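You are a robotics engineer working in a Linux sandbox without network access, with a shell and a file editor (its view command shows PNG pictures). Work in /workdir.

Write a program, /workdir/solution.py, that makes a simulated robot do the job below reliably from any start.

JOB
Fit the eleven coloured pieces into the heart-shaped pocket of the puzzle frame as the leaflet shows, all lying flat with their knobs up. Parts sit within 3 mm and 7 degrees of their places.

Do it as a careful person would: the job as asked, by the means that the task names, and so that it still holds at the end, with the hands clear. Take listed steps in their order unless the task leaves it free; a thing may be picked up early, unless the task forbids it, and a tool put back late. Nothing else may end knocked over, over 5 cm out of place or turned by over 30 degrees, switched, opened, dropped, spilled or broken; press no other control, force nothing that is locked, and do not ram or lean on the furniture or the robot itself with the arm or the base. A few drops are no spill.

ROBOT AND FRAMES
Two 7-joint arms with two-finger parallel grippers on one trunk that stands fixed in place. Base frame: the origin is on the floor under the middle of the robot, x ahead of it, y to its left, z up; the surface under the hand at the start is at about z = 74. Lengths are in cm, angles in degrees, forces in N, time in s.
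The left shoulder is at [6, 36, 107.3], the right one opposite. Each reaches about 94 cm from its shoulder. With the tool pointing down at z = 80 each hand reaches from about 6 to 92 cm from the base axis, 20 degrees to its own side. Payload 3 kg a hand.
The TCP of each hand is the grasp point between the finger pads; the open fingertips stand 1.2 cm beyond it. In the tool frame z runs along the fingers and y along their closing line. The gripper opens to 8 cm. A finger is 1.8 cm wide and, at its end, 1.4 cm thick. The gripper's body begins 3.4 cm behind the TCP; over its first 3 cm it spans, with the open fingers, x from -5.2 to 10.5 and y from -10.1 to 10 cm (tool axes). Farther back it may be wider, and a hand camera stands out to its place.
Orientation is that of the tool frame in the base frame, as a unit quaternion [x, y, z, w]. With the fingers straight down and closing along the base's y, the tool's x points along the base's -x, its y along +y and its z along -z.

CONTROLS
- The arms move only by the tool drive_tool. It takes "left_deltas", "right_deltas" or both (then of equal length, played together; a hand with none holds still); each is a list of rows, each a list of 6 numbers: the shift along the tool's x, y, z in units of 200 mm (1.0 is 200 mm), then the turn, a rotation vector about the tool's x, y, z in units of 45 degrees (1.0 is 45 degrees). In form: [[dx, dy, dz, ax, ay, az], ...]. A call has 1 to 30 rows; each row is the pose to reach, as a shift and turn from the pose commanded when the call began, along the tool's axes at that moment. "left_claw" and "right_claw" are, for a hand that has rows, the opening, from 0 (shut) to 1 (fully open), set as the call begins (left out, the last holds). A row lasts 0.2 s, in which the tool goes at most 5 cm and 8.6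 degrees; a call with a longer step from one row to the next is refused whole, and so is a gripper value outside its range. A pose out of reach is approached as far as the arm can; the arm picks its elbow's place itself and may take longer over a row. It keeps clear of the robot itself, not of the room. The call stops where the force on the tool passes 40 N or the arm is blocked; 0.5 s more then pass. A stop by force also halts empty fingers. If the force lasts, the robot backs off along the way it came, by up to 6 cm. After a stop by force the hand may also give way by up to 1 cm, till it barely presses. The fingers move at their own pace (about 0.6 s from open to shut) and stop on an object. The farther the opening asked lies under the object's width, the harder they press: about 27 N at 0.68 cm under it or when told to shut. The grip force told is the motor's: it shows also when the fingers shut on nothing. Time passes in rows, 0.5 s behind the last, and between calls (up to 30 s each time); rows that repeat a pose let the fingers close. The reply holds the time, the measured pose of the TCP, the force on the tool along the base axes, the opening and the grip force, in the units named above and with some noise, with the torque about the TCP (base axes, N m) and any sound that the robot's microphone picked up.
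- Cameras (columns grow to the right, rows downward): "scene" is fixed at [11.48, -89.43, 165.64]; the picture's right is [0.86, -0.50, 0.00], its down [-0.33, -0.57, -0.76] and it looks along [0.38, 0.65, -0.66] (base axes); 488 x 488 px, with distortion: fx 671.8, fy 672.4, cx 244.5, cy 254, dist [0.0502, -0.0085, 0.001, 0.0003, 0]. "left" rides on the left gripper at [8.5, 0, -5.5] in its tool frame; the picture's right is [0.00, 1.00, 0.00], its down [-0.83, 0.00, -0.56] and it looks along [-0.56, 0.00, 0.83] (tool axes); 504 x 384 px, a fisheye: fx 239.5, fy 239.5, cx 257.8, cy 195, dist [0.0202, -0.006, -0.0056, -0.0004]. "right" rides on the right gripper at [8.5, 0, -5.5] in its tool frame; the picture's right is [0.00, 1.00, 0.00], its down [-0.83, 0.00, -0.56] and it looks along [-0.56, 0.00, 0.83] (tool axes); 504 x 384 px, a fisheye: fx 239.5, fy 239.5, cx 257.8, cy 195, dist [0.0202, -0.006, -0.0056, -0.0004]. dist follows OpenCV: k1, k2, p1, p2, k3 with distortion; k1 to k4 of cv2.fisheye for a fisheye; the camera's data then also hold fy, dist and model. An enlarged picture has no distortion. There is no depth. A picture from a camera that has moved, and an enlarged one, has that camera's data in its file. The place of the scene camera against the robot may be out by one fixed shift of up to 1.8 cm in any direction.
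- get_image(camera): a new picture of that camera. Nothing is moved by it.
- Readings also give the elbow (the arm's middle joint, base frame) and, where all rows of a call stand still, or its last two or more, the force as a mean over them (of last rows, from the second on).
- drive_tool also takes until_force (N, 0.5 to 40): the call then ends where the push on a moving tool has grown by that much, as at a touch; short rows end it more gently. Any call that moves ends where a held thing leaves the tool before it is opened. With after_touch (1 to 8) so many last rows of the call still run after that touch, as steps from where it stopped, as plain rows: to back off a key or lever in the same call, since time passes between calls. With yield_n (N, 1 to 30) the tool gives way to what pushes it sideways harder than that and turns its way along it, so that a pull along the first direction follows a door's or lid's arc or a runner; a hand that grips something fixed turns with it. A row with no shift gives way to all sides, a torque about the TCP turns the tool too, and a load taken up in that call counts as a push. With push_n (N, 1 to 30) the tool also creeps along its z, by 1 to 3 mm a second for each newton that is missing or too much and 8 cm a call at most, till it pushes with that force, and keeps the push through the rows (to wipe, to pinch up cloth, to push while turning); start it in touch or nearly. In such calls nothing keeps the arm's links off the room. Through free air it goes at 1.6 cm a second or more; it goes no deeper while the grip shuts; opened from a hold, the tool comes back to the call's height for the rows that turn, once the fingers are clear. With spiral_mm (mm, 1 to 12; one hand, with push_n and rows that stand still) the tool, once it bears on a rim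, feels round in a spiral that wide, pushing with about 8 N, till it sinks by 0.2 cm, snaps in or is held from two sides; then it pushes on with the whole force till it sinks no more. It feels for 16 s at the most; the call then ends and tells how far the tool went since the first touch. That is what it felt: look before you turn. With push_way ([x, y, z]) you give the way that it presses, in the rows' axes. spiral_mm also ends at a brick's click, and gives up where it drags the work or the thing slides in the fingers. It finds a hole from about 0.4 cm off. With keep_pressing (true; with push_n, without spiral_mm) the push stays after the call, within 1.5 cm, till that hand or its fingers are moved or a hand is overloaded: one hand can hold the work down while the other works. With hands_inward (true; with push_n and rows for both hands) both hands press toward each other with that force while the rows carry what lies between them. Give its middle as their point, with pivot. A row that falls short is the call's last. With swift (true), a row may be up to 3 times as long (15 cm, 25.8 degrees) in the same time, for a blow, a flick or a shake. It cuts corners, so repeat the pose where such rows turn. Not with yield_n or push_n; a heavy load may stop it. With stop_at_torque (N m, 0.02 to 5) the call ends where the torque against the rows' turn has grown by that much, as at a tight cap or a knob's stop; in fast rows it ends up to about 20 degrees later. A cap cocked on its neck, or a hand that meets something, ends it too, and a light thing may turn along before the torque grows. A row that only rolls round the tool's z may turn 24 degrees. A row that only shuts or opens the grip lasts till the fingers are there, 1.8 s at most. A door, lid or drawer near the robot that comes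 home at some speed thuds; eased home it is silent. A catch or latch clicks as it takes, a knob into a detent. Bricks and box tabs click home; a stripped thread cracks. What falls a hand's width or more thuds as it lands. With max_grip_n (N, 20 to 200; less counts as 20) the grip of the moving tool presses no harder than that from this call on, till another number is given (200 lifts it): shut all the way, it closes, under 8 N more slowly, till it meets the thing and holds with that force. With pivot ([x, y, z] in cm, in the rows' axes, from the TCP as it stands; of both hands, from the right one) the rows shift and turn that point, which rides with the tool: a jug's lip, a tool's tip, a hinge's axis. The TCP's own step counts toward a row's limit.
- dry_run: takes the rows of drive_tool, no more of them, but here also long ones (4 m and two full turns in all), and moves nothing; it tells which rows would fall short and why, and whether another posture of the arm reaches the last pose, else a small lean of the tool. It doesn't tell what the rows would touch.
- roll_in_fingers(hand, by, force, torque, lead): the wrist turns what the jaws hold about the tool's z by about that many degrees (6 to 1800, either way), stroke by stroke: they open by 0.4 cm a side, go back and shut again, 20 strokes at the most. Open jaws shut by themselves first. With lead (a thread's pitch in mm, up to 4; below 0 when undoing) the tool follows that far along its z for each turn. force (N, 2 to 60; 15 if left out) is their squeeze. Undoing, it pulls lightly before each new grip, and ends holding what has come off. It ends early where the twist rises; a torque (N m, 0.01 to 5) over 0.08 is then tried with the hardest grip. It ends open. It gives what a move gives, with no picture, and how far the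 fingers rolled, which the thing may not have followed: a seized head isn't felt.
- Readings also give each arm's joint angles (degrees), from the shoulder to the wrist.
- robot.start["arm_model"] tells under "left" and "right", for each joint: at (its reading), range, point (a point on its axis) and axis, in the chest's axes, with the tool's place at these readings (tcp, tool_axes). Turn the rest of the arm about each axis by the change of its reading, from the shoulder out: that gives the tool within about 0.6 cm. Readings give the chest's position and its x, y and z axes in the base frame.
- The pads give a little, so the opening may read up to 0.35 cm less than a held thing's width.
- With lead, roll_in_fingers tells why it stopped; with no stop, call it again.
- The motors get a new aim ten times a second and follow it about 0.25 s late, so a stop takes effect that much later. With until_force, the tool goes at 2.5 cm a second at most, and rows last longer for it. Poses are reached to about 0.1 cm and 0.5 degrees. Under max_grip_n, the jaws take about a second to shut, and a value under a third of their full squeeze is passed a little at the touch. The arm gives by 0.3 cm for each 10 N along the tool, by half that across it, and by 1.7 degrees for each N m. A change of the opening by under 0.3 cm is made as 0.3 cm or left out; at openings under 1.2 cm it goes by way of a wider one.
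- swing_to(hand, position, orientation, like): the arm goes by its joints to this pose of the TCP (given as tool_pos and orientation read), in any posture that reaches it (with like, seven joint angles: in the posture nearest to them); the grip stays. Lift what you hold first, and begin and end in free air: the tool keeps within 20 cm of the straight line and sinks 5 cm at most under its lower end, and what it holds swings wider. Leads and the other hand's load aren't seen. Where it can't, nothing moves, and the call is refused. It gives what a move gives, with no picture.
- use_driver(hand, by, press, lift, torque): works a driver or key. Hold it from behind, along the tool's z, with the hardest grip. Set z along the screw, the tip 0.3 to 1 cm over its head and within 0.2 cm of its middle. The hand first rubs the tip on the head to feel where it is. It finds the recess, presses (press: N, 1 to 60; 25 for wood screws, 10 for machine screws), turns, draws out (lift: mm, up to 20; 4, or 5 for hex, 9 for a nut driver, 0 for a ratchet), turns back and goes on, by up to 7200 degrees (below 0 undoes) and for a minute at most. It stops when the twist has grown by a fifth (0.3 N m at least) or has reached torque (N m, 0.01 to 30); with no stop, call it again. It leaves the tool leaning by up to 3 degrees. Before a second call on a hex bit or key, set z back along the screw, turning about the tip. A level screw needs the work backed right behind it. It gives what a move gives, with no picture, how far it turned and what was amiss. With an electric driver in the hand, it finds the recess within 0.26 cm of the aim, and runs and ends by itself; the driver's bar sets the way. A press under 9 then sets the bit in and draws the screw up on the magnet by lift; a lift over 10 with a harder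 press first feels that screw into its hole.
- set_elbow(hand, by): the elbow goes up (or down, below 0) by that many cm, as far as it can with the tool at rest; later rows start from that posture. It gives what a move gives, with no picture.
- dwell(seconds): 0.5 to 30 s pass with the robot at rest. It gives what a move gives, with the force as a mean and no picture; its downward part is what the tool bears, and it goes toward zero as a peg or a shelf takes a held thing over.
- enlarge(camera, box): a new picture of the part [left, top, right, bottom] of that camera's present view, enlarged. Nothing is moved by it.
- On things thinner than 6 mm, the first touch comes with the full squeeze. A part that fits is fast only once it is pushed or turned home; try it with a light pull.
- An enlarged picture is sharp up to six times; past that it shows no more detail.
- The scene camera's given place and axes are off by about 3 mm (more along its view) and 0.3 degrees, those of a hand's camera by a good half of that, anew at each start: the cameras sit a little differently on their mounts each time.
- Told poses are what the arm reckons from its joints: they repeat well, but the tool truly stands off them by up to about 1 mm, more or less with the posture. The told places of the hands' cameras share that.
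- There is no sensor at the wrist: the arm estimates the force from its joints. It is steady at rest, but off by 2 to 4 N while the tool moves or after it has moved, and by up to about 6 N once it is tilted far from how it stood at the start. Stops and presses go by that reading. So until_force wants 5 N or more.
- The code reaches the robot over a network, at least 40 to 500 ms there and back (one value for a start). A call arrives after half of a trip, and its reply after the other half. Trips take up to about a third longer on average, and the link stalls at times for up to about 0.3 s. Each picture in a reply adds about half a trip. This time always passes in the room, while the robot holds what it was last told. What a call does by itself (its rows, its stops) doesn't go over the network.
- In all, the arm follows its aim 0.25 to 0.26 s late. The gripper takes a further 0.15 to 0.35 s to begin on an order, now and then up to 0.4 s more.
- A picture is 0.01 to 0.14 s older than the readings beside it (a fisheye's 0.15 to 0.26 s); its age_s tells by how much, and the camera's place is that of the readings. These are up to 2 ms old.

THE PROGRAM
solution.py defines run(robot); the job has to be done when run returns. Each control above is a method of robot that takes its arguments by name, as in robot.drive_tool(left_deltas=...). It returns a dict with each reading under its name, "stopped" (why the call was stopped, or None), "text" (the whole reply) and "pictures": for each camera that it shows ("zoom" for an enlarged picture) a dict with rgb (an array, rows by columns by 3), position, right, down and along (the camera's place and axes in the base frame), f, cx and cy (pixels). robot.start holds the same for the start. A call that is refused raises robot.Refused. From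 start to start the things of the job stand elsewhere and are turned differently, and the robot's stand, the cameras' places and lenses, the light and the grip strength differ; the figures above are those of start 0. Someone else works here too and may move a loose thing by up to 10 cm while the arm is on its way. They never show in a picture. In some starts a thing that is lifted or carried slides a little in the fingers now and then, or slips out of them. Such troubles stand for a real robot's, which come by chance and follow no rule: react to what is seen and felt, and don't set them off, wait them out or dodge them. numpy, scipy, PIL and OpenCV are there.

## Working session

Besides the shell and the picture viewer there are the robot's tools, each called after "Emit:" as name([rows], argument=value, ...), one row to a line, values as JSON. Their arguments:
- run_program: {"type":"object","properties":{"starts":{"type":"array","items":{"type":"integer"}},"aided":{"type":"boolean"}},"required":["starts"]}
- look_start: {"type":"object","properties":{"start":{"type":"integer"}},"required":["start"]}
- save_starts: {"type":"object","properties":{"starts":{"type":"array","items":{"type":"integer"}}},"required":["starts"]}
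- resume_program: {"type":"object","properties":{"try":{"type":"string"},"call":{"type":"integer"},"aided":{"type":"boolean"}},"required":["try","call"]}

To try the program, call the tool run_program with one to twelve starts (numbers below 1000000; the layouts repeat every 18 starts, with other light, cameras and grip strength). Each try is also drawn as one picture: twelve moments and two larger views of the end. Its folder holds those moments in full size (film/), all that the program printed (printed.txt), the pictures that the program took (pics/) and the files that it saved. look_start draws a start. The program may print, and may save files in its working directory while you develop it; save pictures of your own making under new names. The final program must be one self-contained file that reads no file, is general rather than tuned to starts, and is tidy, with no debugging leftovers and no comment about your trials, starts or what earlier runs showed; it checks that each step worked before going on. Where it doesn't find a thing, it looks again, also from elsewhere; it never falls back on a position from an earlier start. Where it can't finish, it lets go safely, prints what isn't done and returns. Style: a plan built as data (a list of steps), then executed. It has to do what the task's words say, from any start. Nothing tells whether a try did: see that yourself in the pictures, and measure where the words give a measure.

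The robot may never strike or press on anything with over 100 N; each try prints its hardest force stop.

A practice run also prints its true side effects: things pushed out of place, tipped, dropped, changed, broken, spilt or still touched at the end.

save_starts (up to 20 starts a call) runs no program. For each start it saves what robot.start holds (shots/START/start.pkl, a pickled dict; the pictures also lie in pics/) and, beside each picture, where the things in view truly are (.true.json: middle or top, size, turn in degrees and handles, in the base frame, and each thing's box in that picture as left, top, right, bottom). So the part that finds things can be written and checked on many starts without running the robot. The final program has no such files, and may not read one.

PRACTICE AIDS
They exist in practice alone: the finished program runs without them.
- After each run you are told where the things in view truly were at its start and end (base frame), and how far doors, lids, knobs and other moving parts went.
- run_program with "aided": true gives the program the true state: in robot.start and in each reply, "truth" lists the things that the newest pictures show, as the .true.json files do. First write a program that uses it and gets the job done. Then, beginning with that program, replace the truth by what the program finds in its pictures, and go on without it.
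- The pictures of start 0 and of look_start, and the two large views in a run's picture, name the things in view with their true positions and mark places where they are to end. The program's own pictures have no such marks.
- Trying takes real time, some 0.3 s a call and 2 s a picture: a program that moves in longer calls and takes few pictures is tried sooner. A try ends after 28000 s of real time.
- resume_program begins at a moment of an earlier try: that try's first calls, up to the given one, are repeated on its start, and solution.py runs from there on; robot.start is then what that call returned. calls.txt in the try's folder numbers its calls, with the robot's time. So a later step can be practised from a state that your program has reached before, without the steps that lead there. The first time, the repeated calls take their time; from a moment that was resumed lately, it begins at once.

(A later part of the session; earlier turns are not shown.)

View /workdir/dev/t.png

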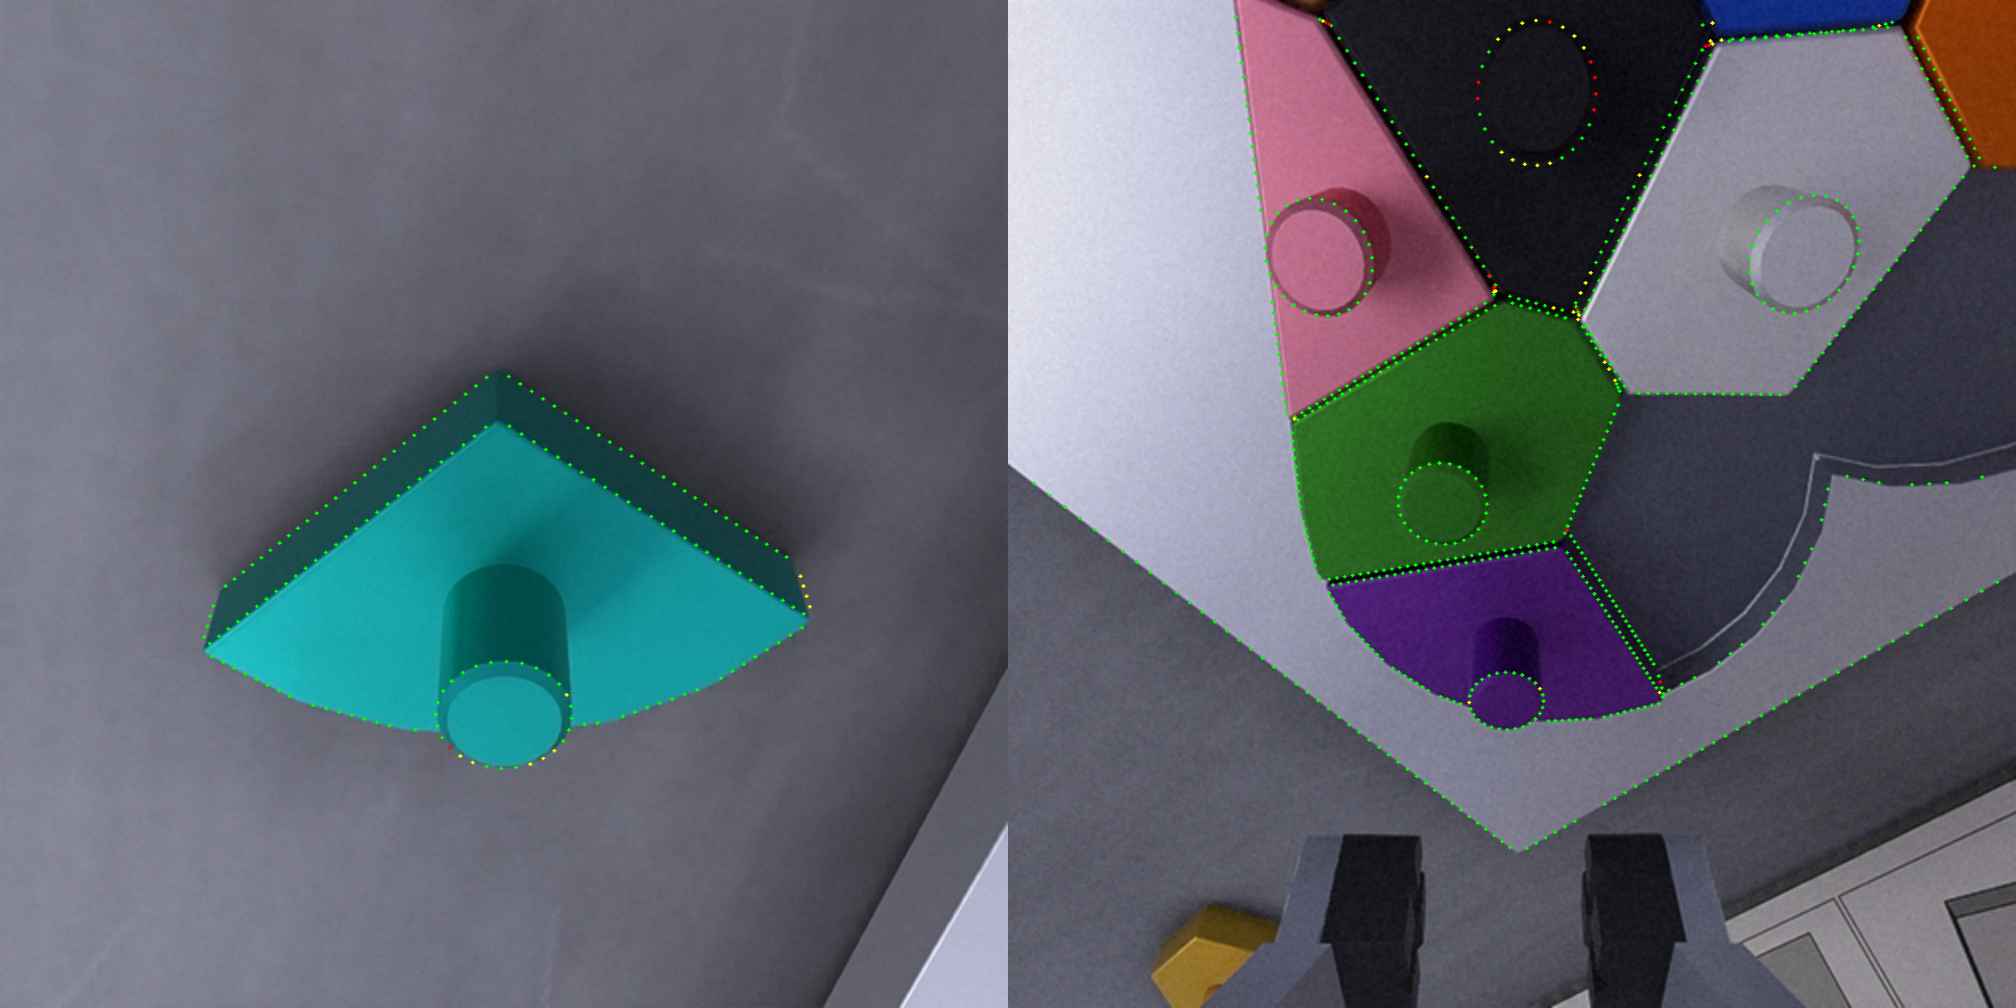

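```bash
cd /workdir && wc -l src/* && cat src/a_data.py src/b_geom.py
```

```text
  103 src/a_data.py
  132 src/b_geom.py
  197 src/c_vision.py
   85 src/d_survey.py
  153 src/e_arm.py
  155 src/f_world.py
  448 src/g_job.py
   68 src/z_dev.py
 1341 total
"""Fit the eleven knobbed pieces into the heart-shaped pocket of the puzzle frame.

Lengths are in cm and angles in degrees. A pose is a 4 x 4 matrix. An aim is a place for a
tool, (x, y, z, yaw, tilt): its fingers close along a level line, at yaw 0 its camera is on
the robot's side, and a tilt points the fingers toward the camera's side. A solid is a convex
body, given by its planes. The frame has its origin under its middle and y toward the lobes
of the heart; a piece has its origin under its knob and, in its place, the frame's axes.
"""
from collections import namedtuple
from itertools import product

import cv2
import numpy as np
from numpy.linalg import inv, norm
from scipy.ndimage import gaussian_filter1d, map_coordinates
from scipy.spatial.transform import Rotation

PLAN = [
    ("survey",),
    ("calibrate", "left"),
    ("calibrate", "right"),
    # Step 2 of the leaflet
    ("fit", "brown"),
    ("fit", "blue"),
    ("fit", "black"),
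    ("fit", "pink"),
    # Step 3 of the leaflet
    ("fit", "orange"),
    ("fit", "white"),
    ("fit", "green"),
    # Step 4 of the leaflet
    ("fit", "purple"),
    ("fit", "teal"),
    ("fit", "yellow"),
    ("fit", "red"),
    ("check",),
    ("withdraw",),
]

# ------------------------------------------------------------------------------- The puzzle

# colour: red, green and blue as multiples of the table's. home: the knob's place in the frame.
# snug: the shift and turn from there that leave most room for the pieces that follow.
Piece = namedtuple("Piece", "colour home snug outline")
PIECES = {
    "brown": Piece((0.62, 0.36, 0.17), (-0.217, -4.954), (0.0, -0.09, 0.0), [
        (2.764, 0.092), (2.204, 0.965), (-1.327, 2.072), (-2.812, 0.620), (0.217, -2.685)]),
    "blue": Piece((0.23, 0.44, 1.14), (-3.409, -1.604), (0.0, -0.09, 0.0), [
        (0.315, -2.660), (1.804, -1.204), (1.813, 0.998), (0.037, 2.348), (-2.610, 0.530)]),
    "black": Piece((0.17, 0.17, 0.20), (0.578, -1.549), (-0.06, -0.13, 0.0), [
        (-2.078, 0.935), (-2.087, -1.244), (1.399, -2.337), (1.835, 1.512), (1.211, 2.378)]),
    "pink": Piece((1.34, 0.72, 0.79), (3.610, -2.026), (-0.04, -0.11, -0.4), [
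        (2.633, 1.196), (-1.106, 1.944), (-1.543, -1.911), (-0.997, -2.763)]),
    "orange": Piece((1.48, 0.60, 0.13), (-5.861, 1.770), (0.04, -0.13, 0.0), [
        (-0.223, -2.773), (2.442, -0.943), (2.355, 1.100), (1.382, 2.004), (-2.678, 1.628),
        (-2.597, 0.725), (-2.200, -0.375), (-1.534, -1.342)]),
    "white": Piece((1.58, 1.57, 1.50), (-0.854, 1.768), (-0.02, -0.07, 0.0), [
        (-2.556, 1.089), (-2.469, -0.941), (-0.687, -2.296), (2.613, -0.847), (2.715, 0.534),
        (0.835, 2.215)]),
    "green": Piece((0.38, 0.93, 0.27), (4.753, 1.347), (-0.05, -0.13, 0.8), [
        (3.369, 0.216), (-0.516, 2.376), (-2.797, 0.947), (-2.900, -0.444), (-2.264, -1.328),
        (1.565, -2.094), (2.641, -0.919), (3.308, 0.048)]),
    "purple": Piece((0.65, 0.29, 0.88), (6.429, 4.791), (0.07, -0.07, -1.1), [
        (-1.568, 3.212), (-2.142, -0.987), (1.725, -3.137), (2.029, -2.296), (2.133, -1.132),
        (1.937, 0.022), (1.455, 1.087), (0.718, 1.995), (-0.227, 2.685)]),
    "teal": Piece((0.11, 1.00, 0.90), (-6.046, 5.565), (-0.08, -0.13, 0.0), [
        (-2.545, -2.076), (1.542, -1.698), (2.157, 2.483), (0.932, 2.339), (-0.157, 1.911),
        (-1.101, 1.221), (-1.839, 0.313), (-2.321, -0.752)]),
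    "yellow": Piece((1.41, 1.09, 0.34), (2.439, 5.380), (0.02, -0.13, 0.0), [
        (-2.393, 0.376), (-2.399, -1.321), (-0.524, -2.998), (1.753, -1.573), (2.319, 2.566),
        (1.514, 2.661), (0.355, 2.498), (-0.723, 2.045), (-1.651, 1.334)]),
    "red": Piece((1.16, 0.20, 0.18), (-2.362, 5.390), (0.0, 0.0, 0.0), [
        (-1.435, 2.628), (-2.049, -1.549), (-1.085, -2.445), (2.306, -1.319), (2.313, 0.370),
        (1.574, 1.323), (0.646, 2.035), (-0.433, 2.487)]),
}
THICKNESS, KNOB_TOP, KNOB_RADIUS = 1.2, 3.0, 0.65
BEVEL = 0.04  # A piece's edges show this far from its faces.

BORDER = np.array([(-10.6, -9.9), (10.6, -9.9), (10.6, 9.9), (-10.6, 9.9)])
LOBE = [(7.459, 0.376), (8.135, 1.357), (8.539, 2.477), (8.645, 3.663), (8.446, 4.837),
        (7.955, 5.922), (7.204, 6.846), (6.243, 7.549), (5.135, 7.985), (3.952, 8.124),
        (2.773, 7.957), (1.674, 7.497), (0.730, 6.772)]
CUSP = (0.0, 5.831)
HEART = np.array([(0.0, -7.761), *LOBE, CUSP, *[(-x, y) for x, y in LOBE[::-1]]])
NOTCH = np.array([CUSP, LOBE[-1], (-LOBE[-1][0], LOBE[-1][1])])  # The rim's point between the lobes.
RIM, FLOOR = 1.87, 1.1  # Heights of the frame's top and of the pocket's floor.

# The leaflet is a tent; its origin is the middle of its front foot, x runs to its back.
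LEAFLET_WIDTH, LEAFLET_SECTION = 42.0, [(0.0, 0.0), (19.3, 0.0), (15.3, 26.5)]
TABLE = 74.0

# -------------------------------------------------------------------------------- The robot

SHOULDER = np.array([6.0, 36.0, 107.3])  # The left one.
UPPER_ARM, FOREARM, WRIST_OFFSET, TOOL_LENGTH = 32.66, 39.28, 8.8, 20.7
CAMERA = np.array([[0, -0.826, -0.5636, 8.5], [1, 0, 0, 0], [0, -0.5636, 0.826, -5.5],
                   [0, 0, 0, 1]])
# Boxes (x from, to, y from, to, z from, to) in the tool frame; a finger's y is from its pad.
FINGER = [(-0.9, 0.9, 0.0, 1.45, -0.6, 1.2), (-1.0, 1.0, 0.0, 2.0, -1.5, -0.6),
          (-1.1, 1.1, 0.5, 2.8, -2.3, -1.5), (-1.3, 1.3, 1.0, 3.9, -3.4, -2.3)]
HAND = [(-2.2, 2.2, -10.1, 10.1, -6.0, -3.4), (-2.8, 2.8, -10.1, 10.1, -11.0, -6.0),
        (-5.2, -3.0, -1.7, 1.7, -8.2, -4.4), (2.8, 10.9, -1.7, 1.7, -9.0, -4.8),
        (-4.4, 4.4, -8.7, 4.4, -15.0, -11.0), (-5.0, 5.0, -5.0, 5.0, -29.0, -15.0)]


# --------------------------------------------------------------------------------- Geometry

def pose(*numbers):
    """The pose for x, y, z, yaw, pitch and roll (0 where left out); arrays give many poses."""
    values = np.stack(np.broadcast_arrays(*numbers, *[0.0] * (6 - len(numbers))), -1)
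    turns = Rotation.from_euler("ZYX", values[..., 3:].reshape(-1, 3), degrees=True)
    poses = np.zeros(values.shape[:-1] + (4, 4))
    poses[..., :3, :3] = turns.as_matrix().reshape(values.shape[:-1] + (3, 3))
    poses[..., :3, 3] = values[..., :3]
    poses[..., 3, 3] = 1
    return poses


def place_of(body):
    """The x, y, z and yaw of a pose."""
    return np.r_[body[:3, 3], np.degrees(np.arctan2(body[1, 0], body[0, 0]))]


def lean_of(body):
    """The angle between a pose's z and the vertical."""
    return np.degrees(np.arccos(np.clip(body[2, 2], -1, 1)))


def carry(body, points):
    """Points of a body, in the frame that its pose (or each of many) is given in."""
    return points @ body[..., :3, :3].swapaxes(-1, -2) + body[..., None, :3, 3]


def wrap(angle):
    return (angle + 180) % 360 - 180


def unit(vectors):
    return vectors / (norm(vectors, axis=-1, keepdims=True) + 1e-9)


def at_height(xy, z):
    return np.column_stack([xy, np.broadcast_to(z, len(xy))])


def circle(radius, count):
    angles = np.linspace(0, 2 * np.pi, count, endpoint=False)
    return radius * np.column_stack([np.cos(angles), np.sin(angles)])


def grid(*axes):
    """All combinations of the values on the axes, one in each row."""
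    return np.stack(np.meshgrid(*axes, indexing="ij"), -1).reshape(-1, len(axes)).astype(float)


def outward(outline):
    """The outward normals of the sides of counter-clockwise outlines."""
    along = unit(np.roll(outline, -1, axis=-2) - outline)
    return along[..., ::-1] * (1, -1)


def depth_in(outline, xy):
    """How far points lie inside an outline; below 0 outside."""
    sides = np.roll(outline, -1, axis=0) - outline
    rays = xy[..., None, :] - outline
    share = np.clip((rays * sides).sum(-1) / (sides ** 2).sum(-1), 0, 1)
    distance = norm(rays - share[..., None] * sides, axis=-1).min(-1)
    bearings = np.degrees(np.arctan2(rays[..., 1], rays[..., 0]))
    winding = wrap(np.roll(bearings, -1, axis=-1) - bearings).sum(-1)
    return np.where(np.abs(winding) > 180, distance, -distance)


def gap_between(first, second):
    """The gap between convex outlines; below 0 where they overlap."""
    def beyond(own, other):
        normals = outward(own)
        nearest = (normals @ other.swapaxes(-1, -2)).min(-1)
        return (nearest - (normals * own).sum(-1)).max(-1)
    return np.maximum(beyond(first, second), beyond(second, first))


def prism(outline, bottom, top):
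    outline = np.array(outline, float)
    normals = outward(outline)
    walls = np.column_stack([at_height(normals, 0), -(normals * outline).sum(1)])
    return np.vstack([walls, (0, 0, -1, bottom), (0, 0, 1, -top)])


def block(box):
    x0, x1, y0, y1, z0, z1 = box
    return prism([(x0, y0), (x1, y0), (x1, y1), (x0, y1)], z0, z1)


def skin(box, spacing):
    """Points all over the faces of a box."""
    low, high = np.reshape(box, (3, 2)).T
    points = grid(*[np.linspace(a, b, int((b - a) / spacing) + 2) for a, b in zip(low, high)])
    return points[((points == low) | (points == high)).any(1)]


def distance_to(solid, points):
    """A lower bound of the distance from points to a solid; below 0 inside it."""
    return (points @ solid[:, :3].T + solid[:, 3]).max(-1)


def hidden(eye, points, solids, margin=0.0):
    """Which points the solids, grown by a margin, hide from the eye."""
    result = np.zeros(len(points), bool)
    for solid in solids:
        start = solid[:, :3] @ eye + solid[:, 3] - margin
        end = points @ solid[:, :3].T + solid[:, 3] - margin
        crossing = start / np.where(start == end, 1e-9, start - end)
        enters = np.where(end <= start, crossing, 0).max(1).clip(0)
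        leaves = np.where(end > start, crossing, 1).min(1).clip(None, 1)
        result |= enters < leaves
    return result


def finger_boxes(opening):
    half = opening / 2
    return [(x0, x1, *sorted((side * (half + y0), side * (half + y1))), z0, z1)
            for x0, x1, y0, y1, z0, z1 in FINGER for side in (-1, 1)]


def body_solid(name, body):
    return prism(PIECES[name].outline, BEVEL, THICKNESS - BEVEL) @ inv(body)


def knob_solid(body):
    return prism(circle(KNOB_RADIUS, 12), THICKNESS, KNOB_TOP) @ inv(body)


def leaflet_solid(body):
    tent = prism(LEAFLET_SECTION, -LEAFLET_WIDTH / 2, LEAFLET_WIDTH / 2)
    return tent @ inv(body @ pose(0, 0, 0, 0, 0, 90))
```

```bash
cd /workdir && cat src/c_vision.py src/d_survey.py
```

```text
# ------------------------------------------------------------------------ Edges in pictures

class Edges:
    """Points on a body's edges with their directions (the body on the left) and weights."""

    def __init__(self, points, directions, weights):
        used = weights > 0
        self.points, self.directions, self.weights = points[used], directions[used], weights[used]

    def only(self, kept):
        return Edges(self.points, self.directions, self.weights * kept)

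    def __add__(self, other):
        return Edges(np.vstack([self.points, other.points]),
                     np.vstack([self.directions, other.directions]),
                     np.r_[self.weights, other.weights])


def along_sides(outline, spacing, eye):
    """Points on an outline, their directions, and how openly their walls face the eye."""
    outline = np.array(outline)
    points, directions = [], []
    for start, end in zip(outline, np.roll(outline, -1, axis=0)):
        count = int(norm(end - start) / spacing)
        points.append(np.linspace(start, end, count + 2)[1:-1])
        directions.append(np.tile(unit(end - start), (count, 1)))
    points, directions = np.vstack(points), np.vstack(directions)
    facing = ((eye[:2] - points) * directions[:, ::-1] * (1, -1)).sum(1) / abs(eye[2])
    return points, at_height(directions, 0), facing


def piece_edges(name, eye):
    """The edges of a piece that show from an eye given in its own frame.

    Silhouettes count most: a crease shows as a glint and a foot lies in its own shadow.
    """
    outline = np.array(PIECES[name].outline)
    xy, directions, facing = along_sides(outline, 0.15, eye)
    edges = Edges(at_height(xy, THICKNESS - BEVEL), directions,
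                  np.select([facing < 0, facing > 0.15], [1.0, 0.15]))
    edges += Edges(at_height(xy, BEVEL), directions, 0.6 * (facing > 0))
    shows = (((eye[:2] - outline) * outward(outline)).sum(1) > 0).astype(float)
    for corner, rising in zip(outline, np.roll(shows, 1) - shows):
        heights = np.linspace(0.3, 0.9, 4)
        edges += Edges(at_height([corner] * 4, heights), np.tile((0, 0, rising), (4, 1)),
                       np.full(4, 0.4 * abs(rising)))
    edges = edges.only(~hidden(eye, edges.points, [knob_solid(np.eye(4))], 0.1))
    ring = circle(1.0, 28)
    facing = ring @ eye[:2] / abs(eye[2] - KNOB_TOP)
    chamfer = 0.1 * (facing > -1)
    points = at_height(ring * (KNOB_RADIUS - 0.1 + chamfer)[:, None], KNOB_TOP - chamfer)
    return edges + Edges(points, at_height(ring[:, ::-1] * (-1, 1), 0),
                         np.where(facing < 0, 0.6, 0.3))


def frame_edges(eye):
    """The edges of the frame's top, for an eye given in its own frame."""
    parts = [along_sides(outline, 0.3, eye) for outline in (BORDER, HEART[::-1])]
    xy, directions, facing = (np.concatenate(part) for part in zip(*parts))
    return Edges(at_height(xy, RIM), directions, np.where(facing < 0, 1.0, 0.15))


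class View:
    """A picture from a hand's camera, with the poses of camera and tool as it was taken."""

    def __init__(self, picture, mount_error, opening):
        self.lens = picture
        self.rgb = picture["rgb"].astype(np.float32)
        axes = np.column_stack([picture["right"], picture["down"], picture["along"]])
        told = pose(*picture["position"])
        told[:3, :3] = Rotation.from_matrix(axes).as_matrix()
        self.tool = told @ inv(CAMERA)
        self.camera = told @ mount_error
        self.eye = self.camera[:3, 3]
        self.hand = [block(box) @ inv(self.tool) for box in finger_boxes(opening) + HAND[:1]]

    def pixels(self, points, body=np.eye(4)):
        return project(self.lens, carry(inv(self.camera) @ body, points))

    def on_level(self, pixel, z):
        """The point at a given height that a pixel of an enlarged picture shows."""
        centred = (pixel - (self.lens["cx"], self.lens["cy"])) / self.lens["f"]
        ray = self.camera[:3, :3] @ np.r_[centred, 1]
        return self.eye + ray * (z - self.eye[2]) / ray[2]

    def eye_from(self, body):
        return (inv(body) @ self.camera)[:3, 3]

    def shows(self, points):
        """Which points lie in the picture and not behind the hand."""
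        pixels = self.pixels(points)
        within = ((pixels > 8) & (pixels < np.array(self.rgb.shape[1::-1]) - 9)).all(1)
        ahead = unit(points - self.eye) @ self.camera[:3, 2] > 0.5
        return within & ahead & ~hidden(self.eye, points, self.hand, 0.1)

    def trace(self, edges, body):
        """The pixels of a body's edges and the outward normals there."""
        pixels = self.pixels(edges.points, body)
        along = unit(self.pixels(edges.points + 0.01 * edges.directions, body) - pixels)
        return pixels, along[:, ::-1] * (-1, 1)

    def colours(self, pixels):
        return np.stack([map_coordinates(self.rgb[..., k], [pixels[..., 1], pixels[..., 0]],
                                         order=1, mode="nearest") for k in range(3)], -1)

    def match(self, edges, body, reach):
        """Where, within reach of each expected edge point, the body's colour ends.

        Gives these pixels, the normals and the weights, which are 0 where no edge shows.
        """
        pixels, normals = self.trace(edges, body)
        steps = np.arange(-reach - 4, reach + 3, 0.5)
        lines = pixels[:, None] + steps[:, None] * normals[:, None]
        aside = normals[:, None, ::-1] * (1, -1)
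        profiles = np.mean([self.colours(lines + k * aside) for k in (-1.5, 0, 1.5)], axis=0)
        slopes = 2 * norm(gaussian_filter1d(profiles, 1.5, axis=1, order=1), axis=2)
        shades = np.log(profiles + 15)
        change = np.roll(shades, 5, axis=1) - shades[:, :1]
        unusual = (shades[:, 0] - np.median(shades[:, 0], axis=0)).var(1)[:, None] / 0.3
        likeness = np.exp(-change.var(2) / 0.06 - change.mean(2) ** 2 / 0.7 - unusual)
        peaks = (slopes >= np.roll(slopes, 1, 1)) & (slopes > np.roll(slopes, -1, 1))
        scores = (np.sqrt(slopes) * likeness * (peaks & (slopes > 2) & (np.abs(steps) <= reach))
                  * np.exp(-0.5 * (steps / reach) ** 2))
        best = scores.argmax(1).clip(1, len(steps) - 2)
        before, top, after = (slopes[np.arange(len(best)), best + k] for k in (-1, 0, 1))
        shifts = steps[best] + 0.25 * (after - before) / np.maximum(2 * top - before - after, 1e-3)
        return pixels + shifts[:, None] * normals, normals, edges.weights * (scores.max(1) > 0.5)

    def rank(self, guesses, slack):
        """Guesses (pose, edges), each shifted to where it fits best; the likeliest come first.

        The slack is the greatest shift, as a share of the picture's width.
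        """
        small = cv2.resize(np.log(self.rgb + 15), (168, 168), interpolation=cv2.INTER_AREA)
        scale = self.rgb.shape[1] / 168
        dx, dy = cv2.Sobel(small, -1, 1, 0), cv2.Sobel(small, -1, 0, 1)
        field = np.dstack([(dx * dx - dy * dy).sum(2), (2 * dx * dy).sum(2)])
        field /= (dx * dx + dy * dy).sum(2)[..., None] + 0.5
        border = int(168 * slack)
        field = np.pad(cv2.GaussianBlur(field, (0, 0), 0.8), [(border, border)] * 2 + [(0, 0)])
        ranked = []
        for body, edges in guesses:
            pixels, normals = self.trace(edges, body)
            (column, row), (nx, ny) = (pixels / scale).astype(int).clip(0, 167).T, normals.T
            template = np.zeros((168, 168, 2), np.float32)
            np.add.at(template, (row, column), np.column_stack([nx * nx - ny * ny, 2 * nx * ny]))
            _, score, _, corner = cv2.minMaxLoc(cv2.matchTemplate(field, template, cv2.TM_CCORR))
            middle = carry(body, np.array([(0, 0, THICKNESS)]))
            pixel = self.pixels(middle)[0] + (np.array(corner) - border) * scale
            shift = self.on_level(pixel, middle[0, 2]) - middle[0]
            ranked.append((score / (len(pixels) + 20), pose(*shift) @ body))
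        return [body for _, body in sorted(ranked, key=lambda item: -item[0])]


def project(lens, points):
    """The pixels of points given in a camera's frame."""
    flat = points[:, :2] / np.maximum(points[:, 2:], 1e-3)
    if lens.get("model") == "fisheye":
        angle = np.arctan(norm(flat, axis=1, keepdims=True))
        flat = unit(flat) * angle * np.polyval([*lens["dist"][::-1], 1], angle ** 2)
    return flat * (lens["f"], lens.get("fy", lens["f"])) + (lens["cx"], lens["cy"])


def fit_edges(views, edges, placing, spread, reaches):
    """Fit numbers, expected to be 0 within their spread, to the edges that the views show.

    placing(numbers) gives the body's pose for each view. Returns the numbers and the share
    of the edges that they explain.
    """
    spread = np.array(spread, float)
    numbers = np.zeros(len(spread))
    total = sum(part.weights.sum() for part in edges)
    if total < 8:
        return numbers, 0.0
    for reach in reaches:
        matches = [view.match(part, body, reach)
                   for view, part, body in zip(views, edges, placing(numbers * spread))]
        pixels, normals, weights = (np.concatenate(part) for part in zip(*matches))

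        def misses(trial):
            expected = [view.pixels(part.points, body)
                        for view, part, body in zip(views, edges, placing(trial * spread))]
            return ((np.concatenate(expected) - pixels) * normals).sum(1)

        before = misses(numbers)
        slopes = np.column_stack([(misses(numbers + nudge) - before) * 100
                                  for nudge in np.eye(len(spread)) / 100])
        step = np.zeros(len(spread))
        for _ in range(8):
            trust = weights / (1 + ((before + slopes @ step) / (0.3 * reach)) ** 2) ** 2
            belief = 1 / (1 + ((numbers + step) / 3) ** 2)
            step = -np.linalg.solve(slopes.T * trust @ slopes + np.diag(belief),
                                    slopes.T @ (trust * before) + belief * numbers)
        numbers += step
    return numbers * spread, weights[np.abs(misses(numbers)) < 1.3].sum() / total


# --------------------------------------------------------------------- The table from above

CELL = 0.25
MAP_X, MAP_Y = np.arange(24, 112, CELL), np.arange(-72, 72, CELL)


def table_map(views, z, screens=()):
    """The level z from above, in multiples of the table's colour (1 where no view shows it)."""
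    points = at_height(grid(MAP_X, MAP_Y), z)
    shades, nearest = np.ones(points.shape, np.float32), np.full(len(points), np.inf)
    for view in views:
        seen = view.shows(points) & ~hidden(view.eye, points, screens, 0.5)
        distance = np.where(seen, norm(points - view.eye, axis=1), np.inf)
        colours = view.colours(view.pixels(points))
        colours /= np.median(colours[distance <= np.percentile(distance[seen], 60)], axis=0)
        shades[distance < nearest] = colours[distance < nearest]
        nearest = np.minimum(nearest, distance)
    return shades.reshape(len(MAP_X), len(MAP_Y), 3)


def best_match(feature, pattern, radius, yaws):
    """Score, x, y and yaw at which a pattern fits a map of values from 0 to 1 best.

    pattern(xy) gives the points that should read 1 and those that should read 0.
    """
    span = np.arange(-radius, radius + CELL / 2, CELL)
    padded = np.pad(feature.astype(np.float32), len(span) // 2)
    high, low = pattern(grid(span, span))
    upright = (high / high.sum() - low / low.sum()).reshape(len(span), -1).astype(np.float32)
    found = []
    for yaw in yaws:
        turn = cv2.getRotationMatrix2D((len(span) // 2,) * 2, float(yaw), 1)
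        template = cv2.warpAffine(upright, turn, upright.shape)
        _, score, _, (j, i) = cv2.minMaxLoc(cv2.matchTemplate(padded, template, cv2.TM_CCORR))
        found.append((score, MAP_X[i], MAP_Y[j], yaw))
    return max(found)


def spot_frame(views, table):
    """The frame's rough pose, by its pale top round the pocket; None if it doesn't show."""
    def pattern(xy):
        border, pocket = depth_in(BORDER, xy), depth_in(HEART, xy)
        return (border > 0) & (pocket < 0), (np.abs(border + 1) < 1) | (np.abs(pocket - 1.5) < 1.5)

    pale = ((table_map(views, table + RIM).min(2) - 1.05) / 0.25).clip(0, 1)
    score, x, y, yaw = best_match(pale, pattern, 17, range(-180, 180, 3))
    return pose(x, y, table, yaw) if score > 0.45 else None


def spot_leaflet(views, table):
    """The leaflet's pose, by the warm white along its foot; None if it doesn't show."""
    def pattern(xy):
        x, y = xy[:, 0], np.abs(xy[:, 1]) - LEAFLET_WIDTH / 2
        foot = (x > 0) & (x < 1.5)
        return foot & (y < 0), (x > -1.5) & (x < 0) & (y < 0) | foot & (y > 0) & (y < 4)

    shades = table_map(views, table)
    warmth = shades[..., 0] / (shades[..., 2] + 1e-3)
    paper = ((warmth - 1.02) / 0.1).clip(0, 1) * (shades[..., 2] > 0.6)
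    score, x, y, yaw = best_match(paper, pattern, 26, range(-30, 31))
    return pose(x, y, table, yaw) if score > 0.3 else None


def spot_pieces(views, table, screens):
    """For each piece the middles of the patches of its colour, the likeliest first."""
    shades = np.log(table_map(views, table + THICKNESS, screens) + 0.15)
    known = np.log(np.array([piece.colour for piece in PIECES.values()] + [(1, 1, 1)]) + 0.15)
    change = shades[:, :, None] - known.astype(np.float32)
    unlike = change.var(3) / 0.01 + change.mean(3) ** 2 / 0.06
    spots = {}
    for index, name in enumerate(PIECES):
        mask = ((unlike.argmin(2) == index) & (unlike[..., index] < 12)).astype(np.uint8)
        mask = cv2.morphologyEx(mask, cv2.MORPH_CLOSE, np.ones((3, 3)))
        mask = cv2.morphologyEx(mask, cv2.MORPH_OPEN, np.ones((7, 7)))
        count, labels, stats, middles = cv2.connectedComponentsWithStats(mask)
        patches = []
        for label in range(1, count):
            area = stats[label, cv2.CC_STAT_AREA] * CELL ** 2
            doubt = np.median(unlike[labels == label, index]) + (np.log(area / 17) / 0.4) ** 2
            if 4 < area < 60:
                patches.append((doubt, *(middles[label, ::-1] * CELL + (MAP_X[0], MAP_Y[0]))))
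        spots[name] = [np.array(patch[1:]) for patch in sorted(patches)]
    return spots
```

```bash
cd /workdir && cat src/e_arm.py src/f_world.py
```

```text
# ------------------------------------------------------------------------------------- Arms

class Mishap(Exception):
    """Something went otherwise than planned; the step may be tried again."""


def tool_pose(aims):
    x, y, z, yaw, tilt = np.moveaxis(aims, -1, 0)
    return pose(x, y, z, yaw, 180 + tilt)


def in_rows(start, aims):
    """Aims as rows of drive_tool, for a tool that is commanded to the pose start."""
    moves = inv(start) @ tool_pose(aims)
    turns = Rotation.from_matrix(moves[:, :3, :3]).as_rotvec(degrees=True)
    return np.hstack([moves[:, :3, 3] / 20, turns / 45]).tolist()


def between(waypoints, step, turn=8.0):
    """Aims along waypoints, at most a step and a turn apart, easing in and out."""
    legs = np.diff(waypoints, axis=0)
    sizes = np.maximum(norm(legs[:, :3], axis=1) / step, norm(legs[:, 3:], axis=1) / turn)
    marks = np.r_[0, np.cumsum(sizes + 1e-6)]
    count = int(marks[-1]) + 3
    speeds = np.minimum(3, np.minimum(np.arange(1, count + 1), np.arange(count, 0, -1)))
    times = np.cumsum(speeds) / speeds.sum() * marks[-1]
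    return np.column_stack([np.interp(times, marks, values) for values in np.transpose(waypoints)])


class Arm:
    """One arm with its gripper and camera."""

    def __init__(self, robot, name):
        self.robot, self.name = robot, name
        self.side = 1 if name == "left" else -1
        self.shoulder = SHOULDER * (1, self.side, 1)
        self.lens = robot.start["pictures"][name]
        self.mount_error = np.eye(4)
        self.reading = robot.start
        self.command = self.tool

    @property
    def tool(self):
        """The measured pose of the tool."""
        tool = pose(*self.reading[self.name + "_tool_pos"])
        tool[:3, :3] = Rotation.from_quat(self.reading[self.name + "_orientation"]).as_matrix()
        return tool

    @property
    def opening(self):
        return self.reading[self.name + "_grip_width"]

    @property
    def aim(self):
        return self.aim_for(self.command)

    def aim_for(self, tools):
        """The aims for tool poses, with the yaw that the last joint can take."""
        x, y, z = np.moveaxis(tools[..., :3, 3], -1, 0)
        middle = np.degrees(np.arctan2(y - self.shoulder[1], x - self.shoulder[0])) - 45 * self.side
        yaw = np.degrees(np.arctan2(-tools[..., 0, 1], tools[..., 1, 1]))
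        tilt = np.degrees(np.arctan2(tools[..., 2, 0], -tools[..., 2, 2]))
        return np.stack([x, y, z, middle + wrap(yaw - middle), tilt], -1)

    def strain(self, tools):
        """How near to its limits the arm is at tool poses: 0 is at ease, inf out of reach."""
        across, sideways, fingers, place = np.moveaxis(tools[..., :3, :], -1, 0)
        flange = place - TOOL_LENGTH * fingers - self.shoulder
        out = unit(flange - fingers * (flange * fingers).sum(-1, keepdims=True))
        wrist = flange - WRIST_OFFSET * out
        span = norm(wrist, axis=-1)
        corner = (span ** 2 + FOREARM ** 2 - UPPER_ARM ** 2) / (2 * span * FOREARM)
        slope = np.arccos(corner.clip(-1, 1)) - np.arcsin(wrist[..., 2] / span) + np.radians(12)
        forearm = unit(wrist * (1, 1, 0)) * np.cos(slope)[..., None]
        forearm[..., 2] = -np.sin(slope)
        bend = np.degrees(np.arctan2((forearm * out).sum(-1), (forearm * fingers).sum(-1)))
        skew = np.degrees(np.arcsin((forearm * np.cross(fingers, out)).sum(-1)))
        roll = np.degrees(np.arctan2(-(out * sideways).sum(-1), -(out * across).sum(-1)))
        twist = np.abs(wrap(self.side * roll + 45)) + np.abs(skew)
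        cost = (((np.abs(span - 46) - 18).clip(0) / 4) ** 2 + ((twist - 110).clip(0) / 30) ** 2
                + ((20 + np.abs(skew) - bend).clip(0) / 20) ** 2)
        able = ((span > 24) & (span < 71.6) & (twist < 154) & (bend > -22) & (bend < 150)
                & (self.side * place[..., 1] > -20))
        return np.where(able, cost, np.inf)

    def could_reach(self, waypoints):
        """Whether the robot itself finds that the tool can pass through these aims."""
        aims = [self.aim]
        for waypoint in waypoints:
            count = int(abs(waypoint[3] - aims[-1][3]) / 60) + 1
            aims.extend(np.linspace(aims[-1], waypoint, count + 1)[1:])
        rows = in_rows(self.command, np.array(aims[1:]))
        try:
            reply = self.robot.dry_run(**{self.name + "_deltas": rows})
        except self.robot.Refused:
            return False
        return not any("would fall short" in key for key in reply)

    def follow(self, aims, opening=None, **options):
        """Drive through aims, one for each row; a stop on the way is a mishap."""
        if opening is not None:
            options[self.name + "_claw"] = opening / 8
        for first in range(0, len(aims), 30):
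            part = np.array(aims[first:first + 30])
            options[self.name + "_deltas"] = in_rows(self.command, part)
            self.reading = self.robot.drive_tool(**options)
            self.command = tool_pose(part[-1])
            self.expect_arrival()

    def expect_arrival(self):
        if self.reading["stopped"] or norm((self.command - self.tool)[:3, 3]) > 1.0:
            self.command = self.tool
            raise Mishap(f"the {self.name} hand stopped short ({self.reading['stopped']})")

    def move(self, *waypoints, step=4.5, **options):
        aims = between([self.aim, *waypoints], step)
        self.follow([*aims, aims[-1]], **options)

    def swing(self, aim, joints):
        """Go to an aim by the joints, into the posture that is nearest to these angles."""
        goal = tool_pose(aim)
        turn = Rotation.from_matrix(goal[:3, :3]).as_quat()
        self.reading = self.robot.swing_to(hand=self.name, position=aim[:3].tolist(),
                                           orientation=turn.tolist(), like=list(joints))
        self.command = goal
        self.expect_arrival()

    def raise_elbow(self):
        """Bring the elbow back over the arm's line if it has wandered to a side."""
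        line = unit(self.command[:2, 3] - self.shoulder[:2])
        elbow = self.reading[self.name + "_elbow"] - self.shoulder
        if abs(line[0] * elbow[1] - line[1] * elbow[0]) > 6:
            self.reading = self.robot.set_elbow(hand=self.name, by=15)

    def set_fingers(self, opening):
        self.follow([self.aim], opening)

    def photograph(self):
        picture = self.robot.get_image(camera=self.name)["pictures"][self.name]
        return View(picture, self.mount_error, self.opening)

    def zoom(self, middle, radius):
        """An enlarged view of a level disc."""
        disc = middle + at_height(circle(radius, 24), 0)
        pixels = project(self.lens, carry(inv(self.tool @ CAMERA @ self.mount_error), disc))
        size = np.array(self.lens["rgb"].shape[1::-1])
        half = np.clip(np.ptp(pixels, axis=0).max() / 2, 24, size.min() / 2 - 20)
        centre = np.clip((pixels.min(0) + pixels.max(0)) / 2, half, size - half)
        box = [int(value) for value in (*(centre - half), *(centre + half))]
        picture = self.robot.enlarge(camera=self.name, box=box)["pictures"]["zoom"]
        return View(picture, self.mount_error, self.opening)


# ------------------------------------------------------------------------- What stands where

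CRUISE = 8.6  # The tool's height over the table at which a held piece clears all knobs.
WIDE, NARROW = 3.2, 2.2  # Openings for taking a knob and for letting go among other knobs.
HAND_SKIN = np.vstack([skin(box, 1.3) for box in HAND])
PLAY = 0.03  # The gap between the visible edges of two things that touch.


def knob_grasps():
    """Tool poses that take a knob with the fingertips just over the piece, in its frame."""
    yaw, tilt = grid(range(0, 360, 5), [0, 8, 15, 22, 29, 35, 40, 45]).T
    sine, cosine = np.sin(np.radians(tilt)), np.cos(np.radians(tilt))
    height = THICKNESS + 0.25 + 1.2 * cosine + 0.9 * sine
    return pose(0, 0, 0, yaw) @ pose(0.6 * sine, 0, height, 0, 180 + tilt)


GRASPS = knob_grasps()


def home_of(name):
    """A piece's pose in the frame, as the leaflet shows it."""
    return pose(*PIECES[name].home, FLOOR)


def outline_of(name, body):
    return carry(body, at_height(np.array(PIECES[name].outline), 0))[..., :2]


class World:
    """What is known of the things on the table, and what is measured of them in views."""

    def __init__(self):
        self.table = TABLE
        self.frame = self.leaflet = None
        self.loose = {}  # Poses in the base frame.
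        self.seated = {}  # Poses in the puzzle frame.
        self.sides = (-np.inf, np.inf)  # The hands keep between these values of y.

    def pieces(self, but=None):
        seated = {name: self.frame @ body for name, body in self.seated.items()}
        return {name: body for name, body in {**self.loose, **seated}.items() if name != but}

    def frame_solid(self):
        return prism(BORDER, 0, RIM) @ inv(self.frame)

    def leeway(self, tools, opening, name=None, over_frame=False):
        """How far the hand, at each of these poses, is from all things but the named piece."""
        fingers = [skin(box, 0.6) for box in finger_boxes(opening)]
        points = carry(tools, np.vstack([HAND_SKIN, *fingers]))
        gaps = np.minimum(points[..., 1] - self.sides[0], self.sides[1] - points[..., 1])
        gaps = np.minimum(gaps, points[..., 2] - self.table)
        if self.leaflet is not None:
            gaps = np.minimum(gaps, distance_to(leaflet_solid(self.leaflet), points) - 0.7)
        low = points[..., 2] < self.table + 6
        if low.any():
            solids = [knob_solid(body) for body in self.pieces(but=name).values()]
            solids += [] if over_frame else [self.frame_solid()]
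            gaps[low] = np.min([gaps[low], *(distance_to(s, points[low]) for s in solids)], axis=0)
        return gaps.min(-1)

    def cost(self, arm, tools, opening, name, over_frame=False):
        """How awkward tool poses at a piece's knob are; inf where they won't do."""
        costs = arm.strain(tools) + np.abs(arm.aim_for(tools)[:, 4]) / 10
        costs[np.abs(tools[:, 2, 1]) > 0.07] = np.inf
        able = np.isfinite(costs)
        if able.any():
            leeway = self.leeway(tools[able], opening, name, over_frame)
            costs[able] += np.where(leeway > 0.2, 5 * (1.2 - leeway).clip(0) ** 2, np.inf)
        return costs

    def route(self, arm, start, goal):
        """Waypoints at a safe height from one aim to another, or None if there are none."""
        ends = np.array([start, goal])
        ends[:, 2] = ends[:, 2].clip(self.table + CRUISE)
        reach = ends[:, :2] - arm.shoulder[:2]
        best, least = None, np.inf
        for detour, limit in enumerate((100, 78, 70, 62)):
            inner = ends.copy()
            inner[:, :2] -= unit(reach) * (norm(reach, axis=1, keepdims=True) - limit).clip(0)
            inner[:, 4] *= limit > 75
            waypoints = [ends[0], *inner, ends[1]]
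            tools = tool_pose(between(waypoints, 3.0))
            cost = arm.strain(tools)[2:].max() + detour
            if cost < least:
                leeway = self.leeway(tools, WIDE)
                if leeway.min() > min(leeway[0], leeway[-1]) - 0.3 or leeway.min() > 1.5:
                    best, least = waypoints, cost
        return best

    def free_spots(self, name):
        """Places on the table with room for a piece, nearest to the robot's middle first."""
        spots = at_height(grid(np.arange(40, 86, 2.5), np.arange(-40, 41, 2.5)), self.table)
        room = np.minimum(distance_to(self.frame_solid(), spots) - 6.5,
                          distance_to(leaflet_solid(self.leaflet), spots) - 9)
        for body in self.pieces(but=name).values():
            room = np.minimum(room, norm(spots - body[:3, 3], axis=1) - 8.5)
        spots = spots[room > 0]
        return spots[np.argsort(norm(spots[:, :2] - (48, 0), axis=1))]

    def ways_in(self, name):
        """Where to lower a piece into the pocket and where to slide it then, in the frame."""
        shifts = np.arange(-0.26, 0.27, 0.02)
        moves = grid(shifts, shifts, np.arange(-2, 2.1, 0.5))
        bodies = home_of(name) @ pose(*moves[:, :2].T, 0, moves[:, 2])
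        outlines = outline_of(name, bodies)
        room = np.minimum(depth_in(HEART, outlines).min(1), gap_between(outlines, NOTCH))
        for other, body in self.seated.items():
            room = np.minimum(room, gap_between(outlines, outline_of(other, body)))
        room -= PLAY
        detour = norm((moves - PIECES[name].snug) * (1, 1, 0.05), axis=1)
        entry = np.argmax(room.clip(None, 0.16) - 0.05 * detour)
        seat = np.argmin(detour + 10 * (-room).clip(0))
        return bodies[entry], bodies[seat], room[entry]

    def visible(self, view, edges, body, name, others):
        """The edges of a body that neither the hand, the frame nor other pieces hide."""
        points = carry(body, edges.points)
        near = {other: at for other, at in others.items()
                if other != name and norm(points - at[:3, 3], axis=1).min(initial=99) < 9}
        kept = view.shows(points)
        kept &= ~hidden(view.eye, points, [body_solid(*item) for item in near.items()])
        kept &= ~hidden(view.eye, points, [knob_solid(at) for at in near.values()], 0.12)
        if name is not None:
            local, eye = carry(inv(self.frame), points), view.eye_from(self.frame)
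            on_top = local + (eye - local) * (RIM - local[:, 2:]) / (eye[2] - local[:, 2:])
            kept &= ((local[:, 2] > RIM) | (depth_in(BORDER, on_top[:, :2]) < 0)
                     | (depth_in(HEART, on_top[:, :2]) > 0.05))
        return edges.only(kept)

    def edges_of(self, view, name, body, held={}):
        """The visible edges of a piece, or of the frame if there is no name."""
        eye = view.eye_from(body)
        edges = frame_edges(eye) if name is None else piece_edges(name, eye)
        return self.visible(view, edges, body, name, {**self.pieces(), **held})

    def refine(self, view, name, body, spread, reaches, held={}):
        """A body's pose fitted to a view, and the share of its visible edges that fit."""
        edges = self.edges_of(view, name, body, held)
        change, share = fit_edges([view], [edges], lambda numbers: [body @ pose(*numbers)],
                                  spread, reaches)
        return body @ pose(*change), share

    def identify(self, view, name, xy):
        """The pose of a piece that lies on the table near xy; None if the view shows none."""
        guesses = pose(*xy, self.table, np.arange(0, 360, 5))
        ranked = view.rank([(body, self.edges_of(view, name, body)) for body in guesses], 0.22)
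        give = 0.05 * (view.eye[2] < self.table + 25)  # Only a near view tells the height.
        fits = []
        for body in ranked[:5]:
            body, _ = self.refine(view, name, body, (0.3, 0.3, give, 4), (8, 5, 3))
            fits.append(self.refine(view, name, body, (0.2, 0.2, give, 2), (3, 2, 2)))
        body, share = max(fits, key=lambda fit: fit[1])
        return body if share > 0.6 else None
```

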